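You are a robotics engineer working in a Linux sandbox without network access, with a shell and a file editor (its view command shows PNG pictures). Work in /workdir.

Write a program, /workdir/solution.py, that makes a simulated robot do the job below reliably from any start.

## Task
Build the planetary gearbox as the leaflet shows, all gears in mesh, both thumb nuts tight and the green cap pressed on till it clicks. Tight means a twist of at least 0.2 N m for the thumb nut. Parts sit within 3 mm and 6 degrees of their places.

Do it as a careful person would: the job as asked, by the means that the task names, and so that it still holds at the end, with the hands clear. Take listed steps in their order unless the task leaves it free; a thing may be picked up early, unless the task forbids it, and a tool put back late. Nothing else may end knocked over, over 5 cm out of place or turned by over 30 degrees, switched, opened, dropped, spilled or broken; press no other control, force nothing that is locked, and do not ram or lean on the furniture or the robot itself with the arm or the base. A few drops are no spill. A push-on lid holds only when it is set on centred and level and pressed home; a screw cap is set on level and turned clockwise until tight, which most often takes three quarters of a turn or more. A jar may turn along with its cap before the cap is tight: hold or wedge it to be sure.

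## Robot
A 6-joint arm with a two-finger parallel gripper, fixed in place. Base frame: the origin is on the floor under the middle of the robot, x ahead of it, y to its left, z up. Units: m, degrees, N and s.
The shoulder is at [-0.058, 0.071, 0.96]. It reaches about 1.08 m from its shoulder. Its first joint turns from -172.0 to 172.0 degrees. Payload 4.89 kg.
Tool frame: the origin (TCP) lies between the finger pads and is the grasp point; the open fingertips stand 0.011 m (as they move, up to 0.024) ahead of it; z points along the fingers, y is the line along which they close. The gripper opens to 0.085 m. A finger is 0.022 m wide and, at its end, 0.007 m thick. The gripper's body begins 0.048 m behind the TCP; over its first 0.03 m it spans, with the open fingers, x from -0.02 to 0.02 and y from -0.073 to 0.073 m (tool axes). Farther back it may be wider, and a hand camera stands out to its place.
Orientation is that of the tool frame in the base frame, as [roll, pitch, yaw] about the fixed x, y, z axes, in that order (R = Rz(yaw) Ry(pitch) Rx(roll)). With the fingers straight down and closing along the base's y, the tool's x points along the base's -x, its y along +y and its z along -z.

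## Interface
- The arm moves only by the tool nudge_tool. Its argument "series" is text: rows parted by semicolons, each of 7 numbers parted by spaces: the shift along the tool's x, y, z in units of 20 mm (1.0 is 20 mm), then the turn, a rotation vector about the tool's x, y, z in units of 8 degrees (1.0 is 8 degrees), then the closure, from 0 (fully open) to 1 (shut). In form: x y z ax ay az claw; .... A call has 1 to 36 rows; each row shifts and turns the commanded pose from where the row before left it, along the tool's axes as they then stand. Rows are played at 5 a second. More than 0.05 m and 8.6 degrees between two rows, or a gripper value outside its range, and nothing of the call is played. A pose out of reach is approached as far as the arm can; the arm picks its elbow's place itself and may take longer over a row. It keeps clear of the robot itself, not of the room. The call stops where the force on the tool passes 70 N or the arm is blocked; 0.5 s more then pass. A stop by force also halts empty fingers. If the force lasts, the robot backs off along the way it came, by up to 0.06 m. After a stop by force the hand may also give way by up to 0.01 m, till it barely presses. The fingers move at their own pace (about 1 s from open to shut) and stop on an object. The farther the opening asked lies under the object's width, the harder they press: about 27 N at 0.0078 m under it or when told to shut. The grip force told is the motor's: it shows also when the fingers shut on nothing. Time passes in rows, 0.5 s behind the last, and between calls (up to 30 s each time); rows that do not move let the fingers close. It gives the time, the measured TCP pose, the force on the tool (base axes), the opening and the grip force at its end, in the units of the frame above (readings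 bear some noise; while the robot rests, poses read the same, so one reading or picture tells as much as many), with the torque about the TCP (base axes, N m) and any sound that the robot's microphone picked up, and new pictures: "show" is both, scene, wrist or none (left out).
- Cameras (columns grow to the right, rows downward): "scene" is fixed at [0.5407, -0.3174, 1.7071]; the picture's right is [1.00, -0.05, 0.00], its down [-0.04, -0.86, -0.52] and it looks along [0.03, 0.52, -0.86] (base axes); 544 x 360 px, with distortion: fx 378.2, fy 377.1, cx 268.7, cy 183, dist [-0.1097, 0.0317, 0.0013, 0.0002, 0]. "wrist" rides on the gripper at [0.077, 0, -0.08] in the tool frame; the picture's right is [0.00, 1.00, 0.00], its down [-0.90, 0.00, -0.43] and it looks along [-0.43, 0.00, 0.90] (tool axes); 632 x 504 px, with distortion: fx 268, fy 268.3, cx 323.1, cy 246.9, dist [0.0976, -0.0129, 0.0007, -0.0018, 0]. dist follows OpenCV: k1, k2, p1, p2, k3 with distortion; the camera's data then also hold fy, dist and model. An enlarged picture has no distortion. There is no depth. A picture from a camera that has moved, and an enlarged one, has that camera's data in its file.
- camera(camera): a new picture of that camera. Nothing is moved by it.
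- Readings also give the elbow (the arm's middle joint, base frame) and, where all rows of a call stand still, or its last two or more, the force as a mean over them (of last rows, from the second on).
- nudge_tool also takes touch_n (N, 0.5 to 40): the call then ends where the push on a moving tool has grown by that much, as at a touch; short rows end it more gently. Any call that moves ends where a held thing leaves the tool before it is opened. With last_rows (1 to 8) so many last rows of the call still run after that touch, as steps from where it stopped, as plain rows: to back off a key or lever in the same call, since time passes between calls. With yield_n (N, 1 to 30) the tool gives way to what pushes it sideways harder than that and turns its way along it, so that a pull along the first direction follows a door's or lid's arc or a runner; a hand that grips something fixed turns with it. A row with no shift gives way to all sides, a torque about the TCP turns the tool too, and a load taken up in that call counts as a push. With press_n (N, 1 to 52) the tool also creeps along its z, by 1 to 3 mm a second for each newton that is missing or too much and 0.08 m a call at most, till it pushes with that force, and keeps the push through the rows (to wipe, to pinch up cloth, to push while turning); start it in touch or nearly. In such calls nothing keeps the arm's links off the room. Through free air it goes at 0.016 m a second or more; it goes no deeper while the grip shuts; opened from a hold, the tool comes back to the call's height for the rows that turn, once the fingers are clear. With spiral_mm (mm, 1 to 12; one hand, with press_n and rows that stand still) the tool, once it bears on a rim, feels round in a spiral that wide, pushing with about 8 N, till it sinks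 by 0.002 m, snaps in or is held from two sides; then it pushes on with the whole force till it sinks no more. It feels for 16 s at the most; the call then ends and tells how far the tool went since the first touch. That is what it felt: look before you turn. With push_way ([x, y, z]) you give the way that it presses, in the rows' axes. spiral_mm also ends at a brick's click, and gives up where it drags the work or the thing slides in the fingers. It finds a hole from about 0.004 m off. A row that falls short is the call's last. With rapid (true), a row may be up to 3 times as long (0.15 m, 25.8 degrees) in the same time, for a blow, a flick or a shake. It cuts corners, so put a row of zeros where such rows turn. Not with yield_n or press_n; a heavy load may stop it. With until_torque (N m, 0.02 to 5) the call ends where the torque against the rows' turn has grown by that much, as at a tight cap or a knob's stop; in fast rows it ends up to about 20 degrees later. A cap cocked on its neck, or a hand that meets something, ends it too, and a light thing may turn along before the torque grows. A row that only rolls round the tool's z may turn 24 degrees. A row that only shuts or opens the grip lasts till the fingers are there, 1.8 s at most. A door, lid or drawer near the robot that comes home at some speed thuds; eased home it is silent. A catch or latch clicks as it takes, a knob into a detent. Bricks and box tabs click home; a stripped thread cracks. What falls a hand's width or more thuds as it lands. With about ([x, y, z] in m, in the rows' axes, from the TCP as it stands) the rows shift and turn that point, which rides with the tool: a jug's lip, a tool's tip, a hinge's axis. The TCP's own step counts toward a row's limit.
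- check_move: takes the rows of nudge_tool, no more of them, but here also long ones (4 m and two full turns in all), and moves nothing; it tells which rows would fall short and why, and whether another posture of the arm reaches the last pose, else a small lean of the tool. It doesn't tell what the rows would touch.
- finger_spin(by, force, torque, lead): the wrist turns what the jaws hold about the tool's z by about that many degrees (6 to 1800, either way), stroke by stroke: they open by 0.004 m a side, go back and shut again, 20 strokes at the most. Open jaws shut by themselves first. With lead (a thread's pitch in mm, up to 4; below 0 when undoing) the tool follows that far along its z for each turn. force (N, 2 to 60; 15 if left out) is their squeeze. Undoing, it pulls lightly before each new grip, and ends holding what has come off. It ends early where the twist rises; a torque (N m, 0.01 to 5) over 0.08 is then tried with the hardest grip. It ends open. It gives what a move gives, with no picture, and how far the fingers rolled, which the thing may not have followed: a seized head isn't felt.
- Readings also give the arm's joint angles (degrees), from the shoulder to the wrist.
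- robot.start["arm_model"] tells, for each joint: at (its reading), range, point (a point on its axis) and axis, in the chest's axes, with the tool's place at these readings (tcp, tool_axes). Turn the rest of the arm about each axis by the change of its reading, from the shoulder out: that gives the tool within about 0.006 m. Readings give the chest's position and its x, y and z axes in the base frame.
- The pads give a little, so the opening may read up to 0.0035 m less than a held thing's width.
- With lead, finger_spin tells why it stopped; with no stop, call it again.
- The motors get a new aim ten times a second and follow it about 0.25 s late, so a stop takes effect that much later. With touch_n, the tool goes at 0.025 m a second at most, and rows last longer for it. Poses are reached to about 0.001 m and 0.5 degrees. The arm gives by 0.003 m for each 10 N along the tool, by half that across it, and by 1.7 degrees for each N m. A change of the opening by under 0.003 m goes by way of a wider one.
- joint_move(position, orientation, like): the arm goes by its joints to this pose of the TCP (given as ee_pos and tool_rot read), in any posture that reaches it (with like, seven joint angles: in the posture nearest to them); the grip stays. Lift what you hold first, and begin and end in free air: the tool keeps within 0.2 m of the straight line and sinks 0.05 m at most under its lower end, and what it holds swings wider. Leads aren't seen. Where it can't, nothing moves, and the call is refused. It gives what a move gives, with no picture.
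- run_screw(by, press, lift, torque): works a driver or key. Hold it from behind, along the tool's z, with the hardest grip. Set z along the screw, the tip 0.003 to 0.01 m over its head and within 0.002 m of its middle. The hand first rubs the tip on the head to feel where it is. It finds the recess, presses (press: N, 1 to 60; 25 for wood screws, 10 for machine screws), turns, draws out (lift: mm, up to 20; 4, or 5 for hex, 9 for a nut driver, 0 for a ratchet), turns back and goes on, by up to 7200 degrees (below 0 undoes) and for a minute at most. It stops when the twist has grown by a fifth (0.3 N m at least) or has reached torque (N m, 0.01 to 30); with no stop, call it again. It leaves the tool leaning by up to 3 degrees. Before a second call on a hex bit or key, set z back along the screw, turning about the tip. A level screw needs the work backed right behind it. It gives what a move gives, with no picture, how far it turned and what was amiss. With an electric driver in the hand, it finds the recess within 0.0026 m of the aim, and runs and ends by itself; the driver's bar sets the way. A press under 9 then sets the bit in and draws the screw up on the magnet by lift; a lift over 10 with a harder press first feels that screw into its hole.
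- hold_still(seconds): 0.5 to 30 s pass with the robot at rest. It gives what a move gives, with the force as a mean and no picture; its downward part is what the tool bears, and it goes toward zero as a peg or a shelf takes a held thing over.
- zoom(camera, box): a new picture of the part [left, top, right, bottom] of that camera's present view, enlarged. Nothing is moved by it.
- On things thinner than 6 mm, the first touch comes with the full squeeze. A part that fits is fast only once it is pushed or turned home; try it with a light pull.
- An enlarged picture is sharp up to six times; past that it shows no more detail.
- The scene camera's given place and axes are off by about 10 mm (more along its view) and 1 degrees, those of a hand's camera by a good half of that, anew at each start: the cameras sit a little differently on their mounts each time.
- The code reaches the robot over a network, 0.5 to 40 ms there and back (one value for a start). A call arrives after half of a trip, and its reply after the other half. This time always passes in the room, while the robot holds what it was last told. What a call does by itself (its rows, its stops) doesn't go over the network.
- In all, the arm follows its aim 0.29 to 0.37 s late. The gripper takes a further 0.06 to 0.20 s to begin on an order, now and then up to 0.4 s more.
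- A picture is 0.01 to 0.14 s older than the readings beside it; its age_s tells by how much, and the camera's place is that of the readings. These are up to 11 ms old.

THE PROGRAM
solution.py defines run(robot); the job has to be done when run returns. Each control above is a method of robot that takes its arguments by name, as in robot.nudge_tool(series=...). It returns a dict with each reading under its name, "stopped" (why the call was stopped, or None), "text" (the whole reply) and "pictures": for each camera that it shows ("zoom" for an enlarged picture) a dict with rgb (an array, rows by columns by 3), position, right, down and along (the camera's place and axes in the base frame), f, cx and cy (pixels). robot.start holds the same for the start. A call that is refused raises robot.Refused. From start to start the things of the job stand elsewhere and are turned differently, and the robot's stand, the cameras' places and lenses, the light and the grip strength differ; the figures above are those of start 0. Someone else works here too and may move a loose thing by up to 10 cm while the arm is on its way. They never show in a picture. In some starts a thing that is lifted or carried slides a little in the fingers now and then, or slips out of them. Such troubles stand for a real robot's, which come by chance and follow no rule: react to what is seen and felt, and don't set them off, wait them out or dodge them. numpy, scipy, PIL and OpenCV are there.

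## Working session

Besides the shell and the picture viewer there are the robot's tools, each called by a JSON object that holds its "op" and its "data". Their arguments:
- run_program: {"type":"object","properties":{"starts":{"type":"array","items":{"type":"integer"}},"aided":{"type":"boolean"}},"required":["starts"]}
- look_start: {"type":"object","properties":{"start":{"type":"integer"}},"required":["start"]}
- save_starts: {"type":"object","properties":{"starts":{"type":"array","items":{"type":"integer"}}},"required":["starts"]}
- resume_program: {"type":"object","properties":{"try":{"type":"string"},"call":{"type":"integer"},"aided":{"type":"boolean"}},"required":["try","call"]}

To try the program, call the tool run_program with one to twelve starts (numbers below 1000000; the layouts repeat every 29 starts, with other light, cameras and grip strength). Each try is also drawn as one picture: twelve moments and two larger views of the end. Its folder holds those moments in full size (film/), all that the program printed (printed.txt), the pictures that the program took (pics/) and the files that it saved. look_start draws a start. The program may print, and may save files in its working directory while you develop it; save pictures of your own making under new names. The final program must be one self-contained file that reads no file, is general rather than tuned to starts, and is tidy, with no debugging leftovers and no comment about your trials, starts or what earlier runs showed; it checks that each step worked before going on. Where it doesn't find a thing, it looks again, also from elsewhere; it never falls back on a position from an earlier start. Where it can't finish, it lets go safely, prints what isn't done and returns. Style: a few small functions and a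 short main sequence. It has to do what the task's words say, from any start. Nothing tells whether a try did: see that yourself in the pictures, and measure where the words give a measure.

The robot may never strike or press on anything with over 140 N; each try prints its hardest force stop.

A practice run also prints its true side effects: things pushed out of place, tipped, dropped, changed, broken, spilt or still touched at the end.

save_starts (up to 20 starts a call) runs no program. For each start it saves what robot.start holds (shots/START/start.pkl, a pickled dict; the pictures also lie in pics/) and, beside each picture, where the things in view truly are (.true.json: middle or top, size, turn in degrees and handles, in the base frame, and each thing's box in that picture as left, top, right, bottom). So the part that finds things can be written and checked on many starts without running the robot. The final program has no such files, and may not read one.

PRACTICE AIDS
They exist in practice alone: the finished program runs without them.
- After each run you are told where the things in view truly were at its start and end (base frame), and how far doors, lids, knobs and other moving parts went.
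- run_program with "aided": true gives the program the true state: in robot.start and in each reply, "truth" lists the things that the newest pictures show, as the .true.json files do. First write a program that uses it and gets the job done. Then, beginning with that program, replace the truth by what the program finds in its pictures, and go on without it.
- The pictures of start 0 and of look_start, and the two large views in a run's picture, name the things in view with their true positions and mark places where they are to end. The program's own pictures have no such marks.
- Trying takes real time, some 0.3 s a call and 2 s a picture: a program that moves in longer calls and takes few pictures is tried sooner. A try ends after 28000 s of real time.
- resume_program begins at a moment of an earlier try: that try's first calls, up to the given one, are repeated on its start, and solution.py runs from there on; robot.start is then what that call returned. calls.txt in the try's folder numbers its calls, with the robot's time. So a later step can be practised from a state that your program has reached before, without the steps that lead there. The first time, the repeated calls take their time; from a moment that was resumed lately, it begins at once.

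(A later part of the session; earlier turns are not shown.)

```bash
cd /workdir; sed -n 1219,1530p solution.py
```

```text
# A part's pose when fitted, the turn after which it fits again, and how high over it the part enters its guide.
Seat = namedtuple("Seat", "pose period entry")


def seat_for(bench, name, direction, height):
    """The seat of the next part: turned as nearly like the leaflet as meshes with what is already there."""
    frame = bench.base.pose @ pose(z=height)

    def turn_of(part):
        return yaw_of(inv(frame) @ part.pose)

    if name in ("short spacer", "long spacer", "nut"):
        return Seat(frame @ pose(yaw=direction) @ pose(70), 15, POST_TOP - height)
    if name == "ring":
        return Seat(frame, 180, POST_TOP - height)
    if name == "planet":
        pin = turn_of(bench.last("carrier")) + direction
        return Seat(frame @ pose(yaw=pin) @ pose(30, yaw=15 - 3 * pin), 30, 20.3)
    if name == "sun":
        carrier = wrap(turn_of(bench.last("carrier")), 120)
        play = np.mean([wrap(15 - 2 * carrier - turn_of(planet), 30) for planet in bench.fitted[-3:]])
        return Seat(frame @ pose(yaw=4 * carrier + play), 60, SHAFT_TOP - height)
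    if name == "cap":
        return Seat(frame, 15, SHAFT_TOP - height)
    return Seat(frame @ pose(yaw=wrap(turn_of(bench.last("sun")), 60)), SHAPES[name].period, 8)


def on_seat(seat, part):
    """The part's pose on the seat if it keeps its turn."""
    return seat.pose @ pose(yaw=yaw_of(inv(seat.pose) @ part.pose))


def choose_placing(bench, seat):
    """The hand's pose that has the held part on its seat and leaves the hand most room."""
    arm, part = bench.arm, bench.held
    handy = 130 if part.name == "nut" else 0

    def cost(placing):
        roll = posture(placing[0]).roll
        return abs(roll - handy) / 30 + abs(roll - posture(arm.aim).roll) / 60 - min(placing[1], 10)

    choices = list(placings(seat, part.hold, arm.width + 8, bench.obstacles(part, seat.pose[:3, 3])))
    if not choices:
        raise Trouble(f"the {part.name} has to be taken hold of anew")
    return min(choices, key=cost)[0]


def shift_gearbox(bench, T):
    moved = T @ inv(bench.base.pose)
    for part in bench.gearbox():
        part.pose = moved @ part.pose


def track_base(bench):
    """Measures the base anew, from higher up if it is no longer where it was."""
    base = bench.base
    T, support = search(look_at(bench, base, 8), base.shape, [base.pose], 6, FLAT)
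    if support < 0.4:
        turned = [base.pose @ pose(yaw=yaw) for yaw in range(-60, 61, 2)]
        shift_gearbox(bench, search(bench.overlook(base.middle(), 220), base.shape, turned, 130, FLAT)[0])
        bench.go(facing(base.pose[:3, 3], 140, 30))
        T, support = search(look_at(bench, base, 15), base.shape, [base.pose], 12, FLAT)
        if support < 0.4:
            raise Trouble("the base is not to be seen")
    shift_gearbox(bench, T)


def line_up(bench, step):
    """Brings the held part just over its guide; returns its seat and the hand's pose for it."""
    arm, base = bench.arm, bench.base
    goal = choose_placing(bench, seat_for(bench, *step))
    bench.go(pose(z=bench.table + CLEAR_OF_SHAFT - bench.load(goal)[:, 2].min()) @ goal)
    measure_hold(bench)
    if look_at(bench, base, 8).support(base.shape, base.pose) < 0.3:
        track_base(bench)
    seat = seat_for(bench, *step)
    goal = choose_placing(bench, seat)
    entry = pose(z=seat.entry + 2.5) @ goal
    if not arm.move(at_height(entry, arm.aim[2, 3]), entry, step=5, touch_n=4):
        arm.settle(entry)
    return seat, goal


def thread_on(arm, part, seat, goal):
    """Feels for the post and pushes the part down it; returns whether it went home, or a ring well onto its posts."""
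    for _ in range(3):
        arm.press([arm.aim] * 3, 7, spiral_mm=2)
        if arm.hand[2, 3] - goal[2, 3] < (seat.entry - 12 if part.name == "ring" else 1.5) or arm.empty():
            return True
    return False


def lower_home(arm, part, seat, goal):
    """Lowers the part, following its guide and trying other turns where it catches; returns whether it went home."""
    for turn in (0, 7, -14, 21, 0):
        arm.creep(goal, [seat.entry, 10, 3], 6)
        left = arm.hand[2, 3] - goal[2, 3]
        if left < LEFT_PROUD[part.name] or arm.empty():
            return True
        arm.play([arm.aim] * 3)
        give = np.clip(0.2 * np.array(arm.reply["ft_force"][:2]), -1, 1)
        caught = goal = pose(*(arm.hand - goal)[:2, 3] + give) @ goal
        if left < OUT_OF_MESH:
            goal = part.spun(caught, turn)
        arm.move(*(pose(z=max(left + 1, OUT_OF_MESH)) @ hand for hand in (caught, goal)), step=3)
    return False


def insert(bench, step):
    """Puts the held part on its seat and lets go of it."""
    arm, part = bench.arm, bench.held
    for _ in range(2):
        seat, goal = line_up(bench, step)
        arm.set_fingers(0)
        home = (thread_on if part.name in ON_POSTS else lower_home)(arm, part, seat, goal)
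        if not home:
            measure_hold(bench)
        if home or part.pose[2, 3] < seat.pose[2, 3] + 2.5:
            if part.name == "nut" and not arm.empty():
                start_thread(arm, part)
            if part.name == "sun" and not arm.empty():
                turn_stage(bench, part, seat)
            return release(bench)
        draw_out(bench)
    raise Trouble(f"the {part.name} does not go home")


def level_ring(bench, ring):
    """Pushes the ring's ears down by turns if it has wedged between the posts or caught on one."""
    arm, top = bench.arm, at_height(bench.base.pose, ring.pose[2, 3] + ring.shape.height)
    for ear in 3 * sorted([top @ pose(70), top @ pose(-70)], key=lambda ear: -apart(ear, arm.hand)):
        bench.go(at_height(arm.aim, bench.table + 130))
        if sits(bench, ring):
            return
        hand = min(ear, ear @ pose(yaw=180), key=lambda hand: abs(posture(hand).roll))
        arm.opening = 11
        bench.go(at_height(hand, bench.table + POST_TOP + 16))
        arm.settle(arm.aim)
        arm.creep(hand, [0], 10)
        if arm.hand[2, 3] > bench.table + POST_TOP + 8:
            arm.press([arm.aim] * 3, 7, spiral_mm=4)
        if arm.hand[2, 3] > bench.table + POST_TOP + 8:
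            return


def start_thread(arm, nut):
    """Turns the nut onto its post under a light push."""
    arm.press([nut.spun(arm.aim, -yaw) for yaw in np.arange(0, min(200, posture(arm.aim).roll + 155), 8)], 4)


def free_rolls(bench, point, opening):
    """The range of the wrist's roll, round the present one, in which the hand keeps off the leaflet."""
    ends = []
    for step in (-5, 5):
        roll = posture(bench.arm.hand).roll
        while abs(roll + step) < 158 and clearance(rolled(point, roll + step), opening, bench.leaflet) > 12:
            roll += step
        ends.append(roll)
    return ends


def turn_stage(bench, sun, seat):
    """Turns the meshed sun, and with it its whole stage, till they stand as in the leaflet."""
    arm, roll = bench.arm, posture(bench.arm.aim).roll
    off = yaw_of(inv(bench.base.pose) @ seat.pose) + wrap(yaw_of(inv(seat.pose) @ arm.aim @ sun.hold), seat.period)
    turn = np.clip(roll - off, *free_rolls(bench, arm.aim[:3, 3], arm.width + 8)) - roll
    arm.play([sun.spun(arm.aim, yaw) for yaw in sweep(turn, 3)], until_torque=0.11)


def tighten(bench, nut):
    """Runs the nut down its post with a light grip, stroke by stroke, then twists it tight."""
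    arm, width = bench.arm, GRIPS["nut"][0][1]
    axis = apply(nut.pose, [0, 0, 6])
    hand = rolled(axis, posture(arm.hand).roll)
    arm.opening = width + 8
    bench.go(pose(z=15) @ hand)
    arm.settle(hand)
    end, start = free_rolls(bench, axis, width + 8)
    for _ in range(int(2400 / max(start - end, 100))):
        arm.opening = width + 8
        arm.roll_to(start)
        arm.opening = width - 5
        stopped = arm.roll_to(end, until_torque=0.11)
        if arm.width < width - 4:
            raise Trouble("the nut is no longer between the fingers")
        if stopped:
            break
    for _ in range(4):
        stopped = arm.note(arm.robot.finger_spin(by=900, force=20, torque=NUT_TORQUE, lead=1.0))
        if stopped:
            break
    arm.opening = arm.width
    arm.settle(rolled(axis + [0, 0, 20], posture(arm.hand).roll))
    if "torque asked" not in str(stopped):
        raise Trouble("the nut does not tighten")


def press_cap(bench, cap):
    """Pushes the cap on with the shut fingertips till it clicks."""
    arm = bench.arm
    top = pose(*cap.pose[:3, 3], yaw_of(arm.hand)) @ pose(z=cap.shape.height)
    bench.go(pose(z=10) @ top)
    arm.set_fingers(0)
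    arm.creep(pose(z=-1) @ top, [0, 4], 3)
    for force in (15, 28, 42):
        if "snap" in arm.heard or "click" in arm.heard:
            break
        arm.press([arm.aim] * 8, force)
    arm.settle(pose(z=15) @ top)
    if "snap" not in arm.heard and "click" not in arm.heard:
        raise Trouble("the cap did not click")


def sits(bench, part):
    """Whether the part is seen on its seat; its turn there is noted."""
    view = look_at(bench, part, 5)
    guesses = [part.pose @ pose(0, 0, z, yaw) for z in (0, 9) for yaw in range(-20, 21, 5)]
    T, support = search(view, part.shape, guesses, 3, FREE)
    off = inv(part.pose) @ T
    if support < 0.5 or np.linalg.norm(off[:3, 3]) > 4.5 or tilt_of(off) > 6 or rise(part.shape, part.pose, T) > 3.5:
        return False
    part.pose = part.pose @ pose(yaw=yaw_of(off))
    return True


def confirm(bench, part):
    """Checks the newly fitted part, from a second side if need be."""
    for hand in (at_height(bench.arm.aim, bench.table + 130), facing(part.pose[:3, 3], 110, 30)):
        bench.go(hand)
        if sits(bench, part):
            bench.loose.remove(part)
            bench.fitted.append(part)
            return
    raise Trouble(f"the {part.name} is not on its seat")


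def take_stock(bench, name):
    """Measures the gearbox anew: the base, the top ring and the turn of all that the next part meshes with."""
    bench.go(facing(bench.base.pose[:3, 3], 135, 30))
    track_base(bench)
    ring, carrier, sun = map(bench.last, ("ring", "carrier", "sun"))
    if ring.name == "ring" and not sits(bench, ring):
        level_ring(bench, ring)
    if name in ("carrier", "crank") and sun.name == "sun":
        sits(bench, sun)
    if name in ("planet", "sun"):
        before = carrier.pose
        sits(bench, carrier)
        for planet in bench.fitted[bench.fitted.index(ring) + 1:]:
            planet.pose = carrier.pose @ inv(before) @ planet.pose @ pose(yaw=3 * yaw_of(inv(carrier.pose) @ before))
            if name == "sun":
                sits(bench, planet)


# ---------------------------------------------------------------- the job

FASTENINGS = {"ring": level_ring, "nut": tighten, "cap": press_cap}


def get_bearings(bench):
    calibrate(bench)
    bench.spots = bare_spots(bench, survey(bench))


def fit(bench, step):
    """Fetches one part, fits it unless an earlier try left it on its seat, and checks it."""
    name = step[0]
    free_hand(bench)
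    take_stock(bench, name)
    part, views = locate(bench, name)
    seat = seat_for(bench, *step)
    if apart(part.pose, seat.pose) > 3 or abs(rise(part.shape, on_seat(seat, part), part.pose)) > 2:
        pick(bench, part, views, seat)
        bench.arm.heard = ""
        insert(bench, step)
    part.pose = on_seat(seat_for(bench, *step), part)
    if name in FASTENINGS:
        FASTENINGS[name](bench, part)
    confirm(bench, part)


def keep_trying(action, bench, *details):
    """Does the action, starting it over after each mishap."""
    for _ in range(15):
        try:
            return action(bench, *details)
        except (Trouble, bench.arm.robot.Refused) as trouble:
            print(f"Trying again: {trouble}")
    raise Hopeless("a step keeps failing")


def withdraw(bench):
    """Leaves the hand empty, open and well clear of the gearbox."""
    try:
        free_hand(bench)
        bench.go(at_height(bench.arm.aim, bench.table + 250))
        bench.arm.set_fingers(FULL_OPENING)
    except (Trouble, Hopeless, bench.arm.robot.Refused) as trouble:
        print(f"The hand could not be drawn clear: {trouble}")


def run(robot):
    bench = Bench(robot)
    try:
        keep_trying(get_bearings, bench)
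        for step in STEPS:
            keep_trying(fit, bench, step)
        print("The gearbox is built.")
    except Hopeless as trouble:
        print(f"Stopped: {trouble}. Not fitted: {', '.join(step[0] for step in STEPS[len(bench.fitted):])}.")
    withdraw(bench)
```

```bash
cd /workdir; P=runs/051_start138/pics; python3 - <<'E'
import cv2,numpy as np
P='/workdir/runs/051_start138/pics/'
ns=[517,528,555,557,561,563,568,595,597,598,599,609,618,620,621,645]
T=[]
for n in ns:
    im=cv2.imread(P+'%03d_zoom.png'%n); s=330/max(im.shape[:2]); im=cv2.resize(im,None,fx=s,fy=s,interpolation=cv2.INTER_AREA)
    t=np.zeros((330,330,3),np.uint8); t[:im.shape[0],:im.shape[1]]=im
    cv2.putText(t,str(n),(4,20),0,0.7,(0,255,255),2); T.append(t)
M=np.vstack([np.hstack(T[i:i+4]) for i in range(0,16,4)])
cv2.imwrite('/workdir/v/m138.png',M)
E
tail -125 runs/051_start138/calls.txt | tr '\n' ';'
```

```text
469 814.5 s zoom;470 814.7 s zoom;471 817.2 s nudge_tool;472 817.2 s zoom;473 820.6 s nudge_tool;474 820.6 s zoom;475 821.6 s joint_move;476 823.9 s nudge_tool;477 825.3 s nudge_tool;478 831.1 s nudge_tool;479 831.1 s zoom;480 831.4 s zoom;481 833.9 s nudge_tool;482 834.8 s joint_move;483 836.1 s nudge_tool;484 837.5 s nudge_tool;485 843.2 s nudge_tool;486 844.5 s nudge_tool;487 845.8 s nudge_tool;488 848.1 s nudge_tool;489 849.0 s joint_move;490 852.0 s nudge_tool;491 856.1 s nudge_tool;492 860.2 s nudge_tool;493 864.3 s nudge_tool;494 868.5 s nudge_tool;495 872.4 s nudge_tool;496 876.2 s nudge_tool;497 880.5 s nudge_tool;498 884.6 s nudge_tool;499 888.5 s nudge_tool;500 892.3 s nudge_tool;501 895.4 s nudge_tool;502 908.6 s finger_spin;503 909.5 s joint_move;504 911.2 s nudge_tool;505 911.2 s zoom;506 914.0 s nudge_tool;507 914.1 s zoom;508 914.2 s zoom;509 916.9 s nudge_tool;510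 916.9 s zoom;511 920.1 s nudge_tool;512 920.1 s zoom;513 921.1 s joint_move;514 923.4 s nudge_tool;515 924.8 s nudge_tool;516 930.0 s nudge_tool;517 930.0 s zoom;518 930.2 s zoom;519 933.0 s nudge_tool;520 933.9 s joint_move;521 935.4 s nudge_tool;522 936.7 s nudge_tool;523 942.4 s nudge_tool;524 944.3 s nudge_tool;525 945.4 s nudge_tool;526 947.0 s nudge_tool;527 947.9 s joint_move;528 950.9 s nudge_tool;529 954.9 s nudge_tool;530 959.0 s nudge_tool;531 963.2 s nudge_tool;532 967.0 s nudge_tool;533 971.1 s nudge_tool;534 975.6 s nudge_tool;535 979.7 s nudge_tool;536 983.8 s nudge_tool;537 988.0 s nudge_tool;538 991.9 s nudge_tool;539 994.9 s nudge_tool;540 1007.8 s finger_spin;541 1008.7 s joint_move;542 1010.4 s nudge_tool;543 1010.4 s zoom;544 1012.9 s nudge_tool;545 1012.9 s zoom;546 1013.0 s zoom;547 1013.3 s zoom;548 1016.4 s nudge_tool;549 1016.4 s zoom;550 1020.5 s nudge_tool;551 1020.5 s zoom;552 1021.5 s joint_move;553 1024.8 s nudge_tool;554 1026.2 s nudge_tool;555 1029.7 s nudge_tool;556 1029.8 s zoom;557 1030.0 s zoom;558 1031.8 s nudge_tool;559 1032.6 s joint_move;560 1033.9 s nudge_tool;561 1036.4 s nudge_tool;562 1038.3 s nudge_tool;563 1039.6 s nudge_tool;564 1041.2 s nudge_tool;565 1041.2 s zoom;566 1045.2 s nudge_tool;567 1045.2 s zoom;568 1045.3 s zoom;569 1048.3 s nudge_tool;570 1048.3 s zoom;571 1051.6 s nudge_tool;572 1051.6 s zoom;573 1052.5 s joint_move;574 1054.6 s nudge_tool;575 1056.1 s nudge_tool;576 1059.5 s nudge_tool;577 1059.5 s zoom;578 1059.7 s zoom;579 1061.5 s nudge_tool;580 1062.4 s joint_move;581 1063.7 s nudge_tool;582 1066.2 s nudge_tool;583 1067.4 s nudge_tool;584 1068.5 s nudge_tool;585 1070.2 s nudge_tool;586 1071.7 s nudge_tool;587 1073.8 s nudge_tool;588 1076.0 s nudge_tool;589 1077.0 s joint_move;590 1078.6 s nudge_tool;591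 1078.6 s zoom;592 1081.2 s nudge_tool;593 1083.5 s nudge_tool;
```

View /workdir/v/m138.png

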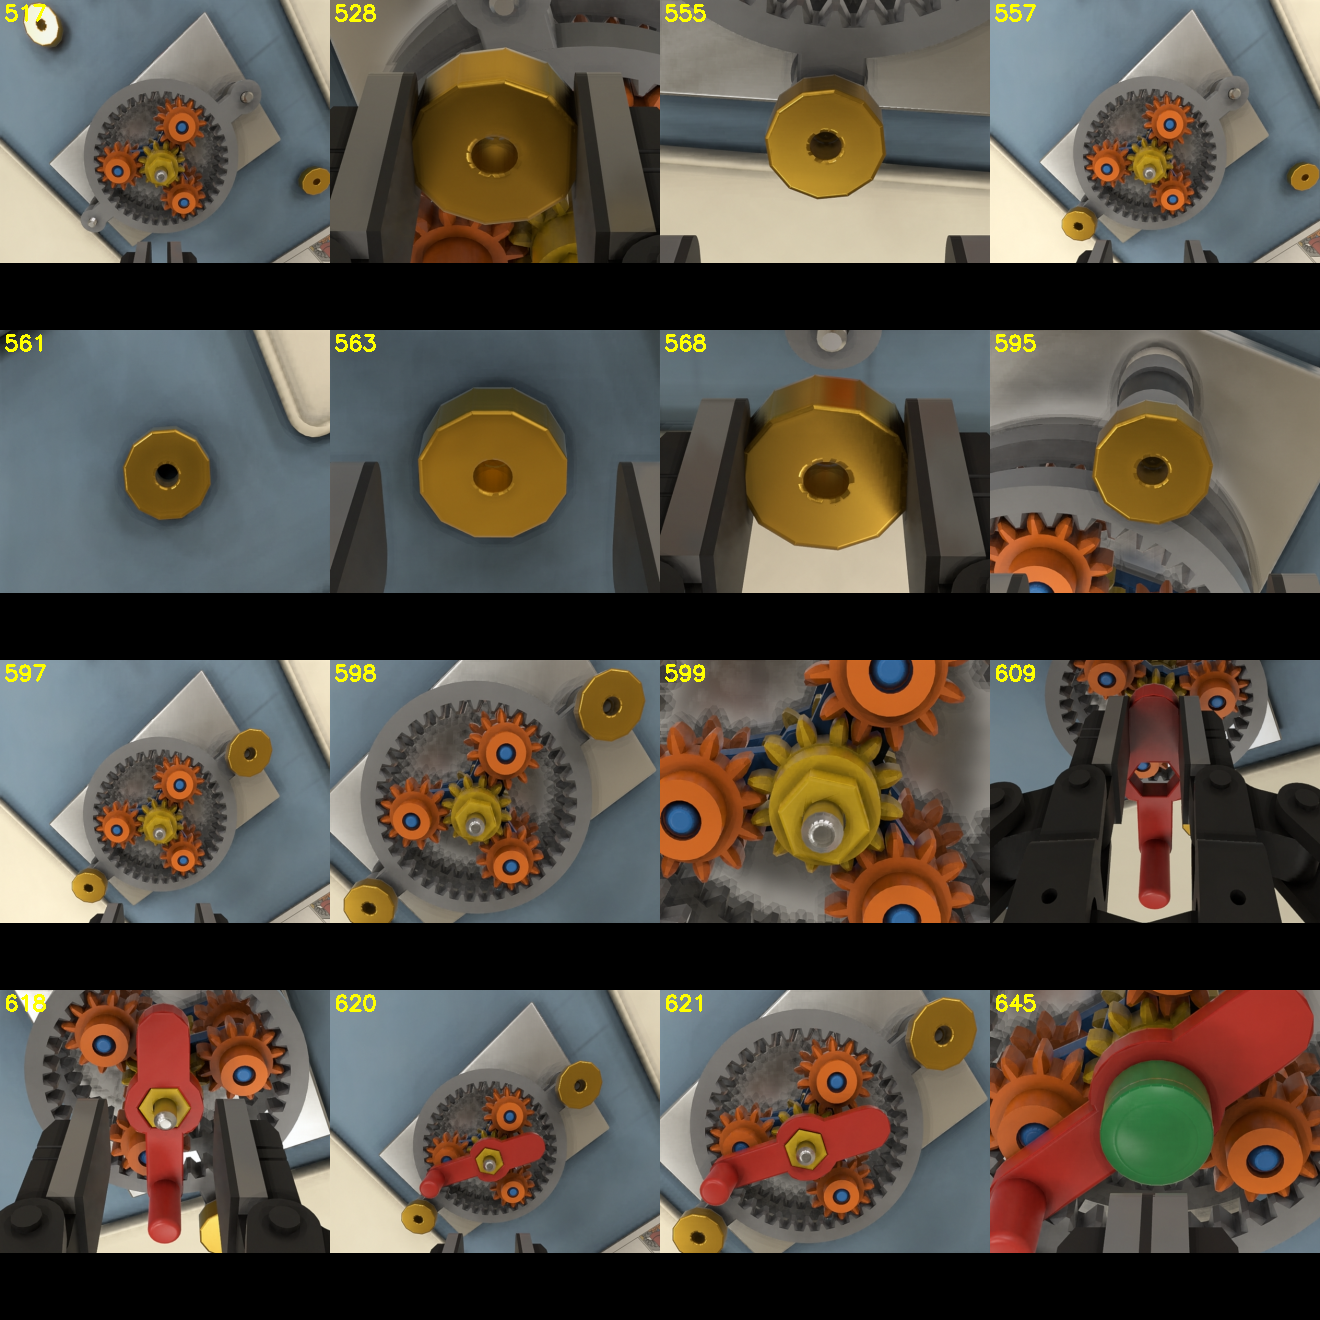

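```bash
cd /workdir; python3 - <<'E'
import cv2,numpy as np,glob
P='/workdir/runs/051_start138/pics/'
ns=[263,265,272,273,276,279,281,284,286,288,290,292,295,304,306,309,311,314,319,329]
def tile(f,label,w=300,h=240):
    im=cv2.imread(f); s=min(w/im.shape[1],h/im.shape[0]); im=cv2.resize(im,None,fx=s,fy=s,interpolation=cv2.INTER_AREA)[:h,:w]
    t=np.zeros((h,w,3),np.uint8); t[:im.shape[0],:im.shape[1]]=im
    cv2.putText(t,str(label),(4,20),0,0.7,(0,255,255),2); return t
T=[tile(P+'%03d_zoom.png'%n,n) for n in ns]
cv2.imwrite('/workdir/v/m138b.png',np.vstack([np.hstack(T[i:i+5]) for i in range(0,20,5)]))
T=[]
for s in range(136,146):
    fs=sorted(glob.glob(f'/workdir/runs/051_start{s}/pics/*_zoom.png'))
    T.append(np.vstack([tile(fs[-6],s),tile(fs[-1],s)]))
cv2.imwrite('/workdir/v/m051.png',np.vstack([np.hstack(T[i:i+5]) for i in (0,5)]))
E
```

```text
(no output)
```

View /workdir/v/m138b.png

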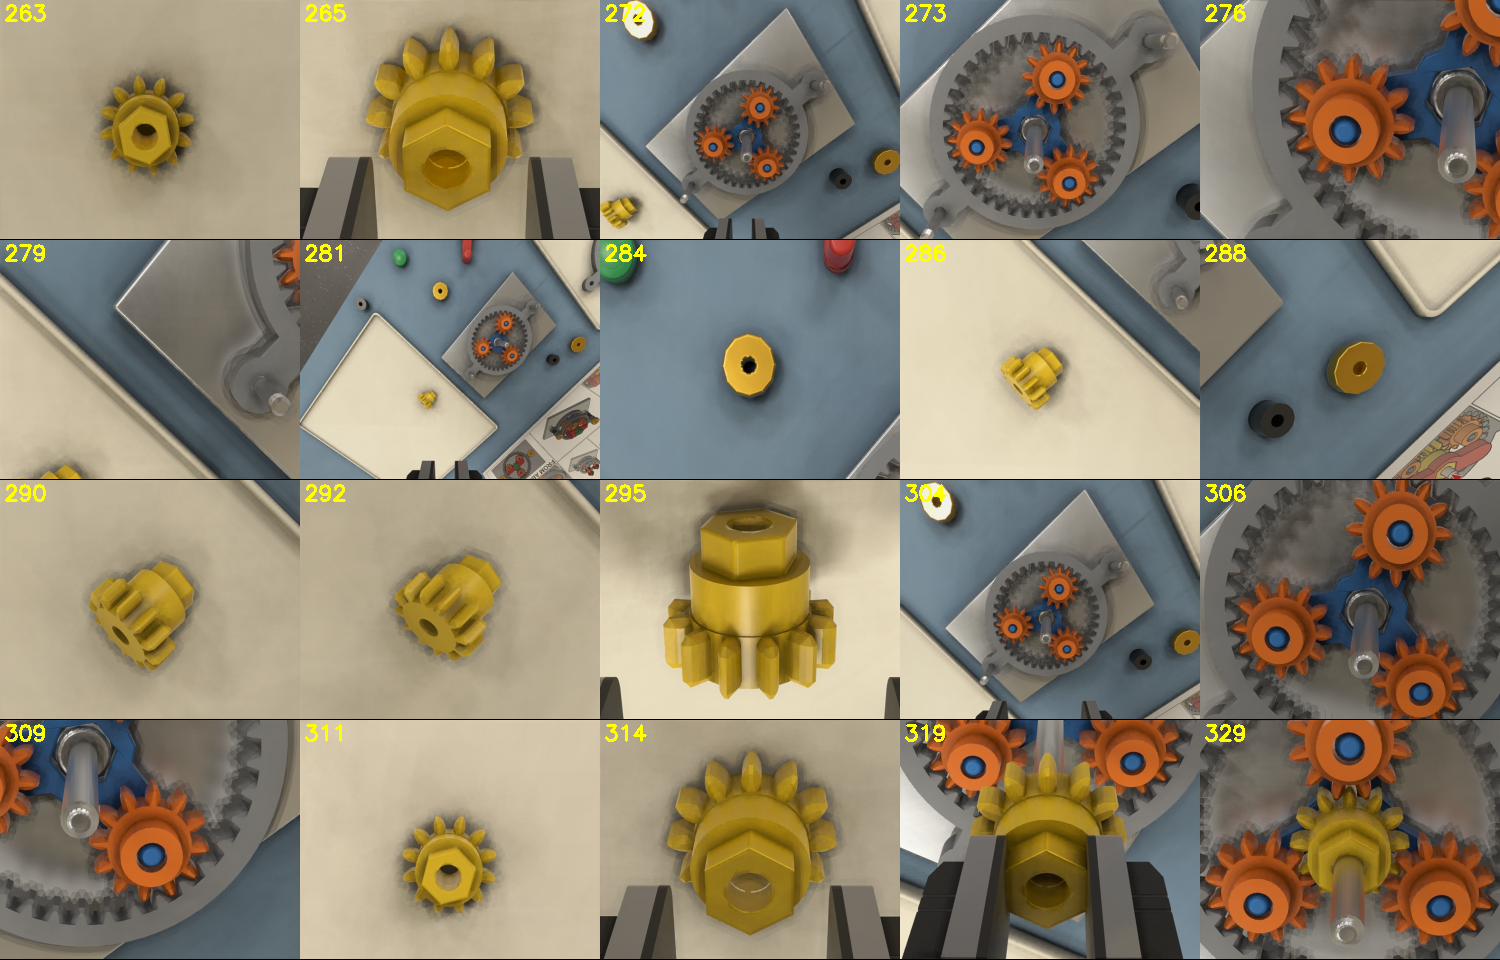

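View /workdir/v/m051.png

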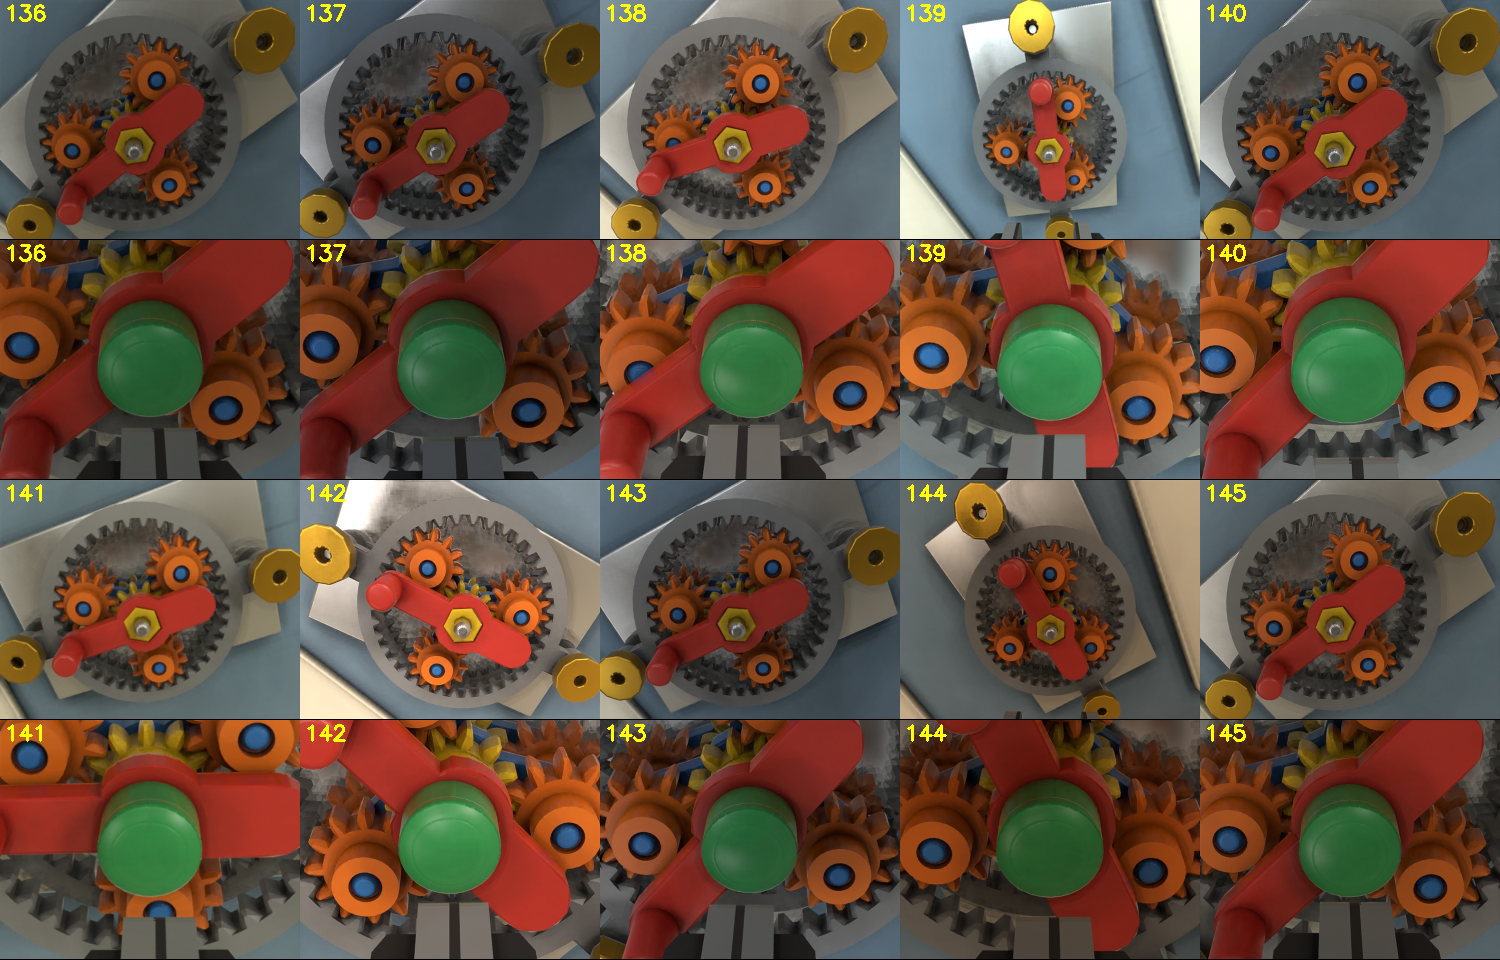

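```bash
cd /workdir; for s in 136 145; do cmp solution.py runs/051_start$s/solution.py && echo "same as tested $s"; done; python3 -m py_compile solution.py && echo compiles; grep -n -i -E "open\(|truth|imwrite|imread|pickle|np\.(load|save)|debug|start [0-9]|trial" solution.py; grep -n "^import\|^from" solution.py
```

```text
same as tested 136
same as tested 145
compiles
6:from collections import Counter, namedtuple
7:from contextlib import suppress
9:import cv2
10:import numpy as np
11:from scipy.optimize import least_squares
12:from scipy.spatial import cKDTree
13:from scipy.spatial.transform import Rotation
```

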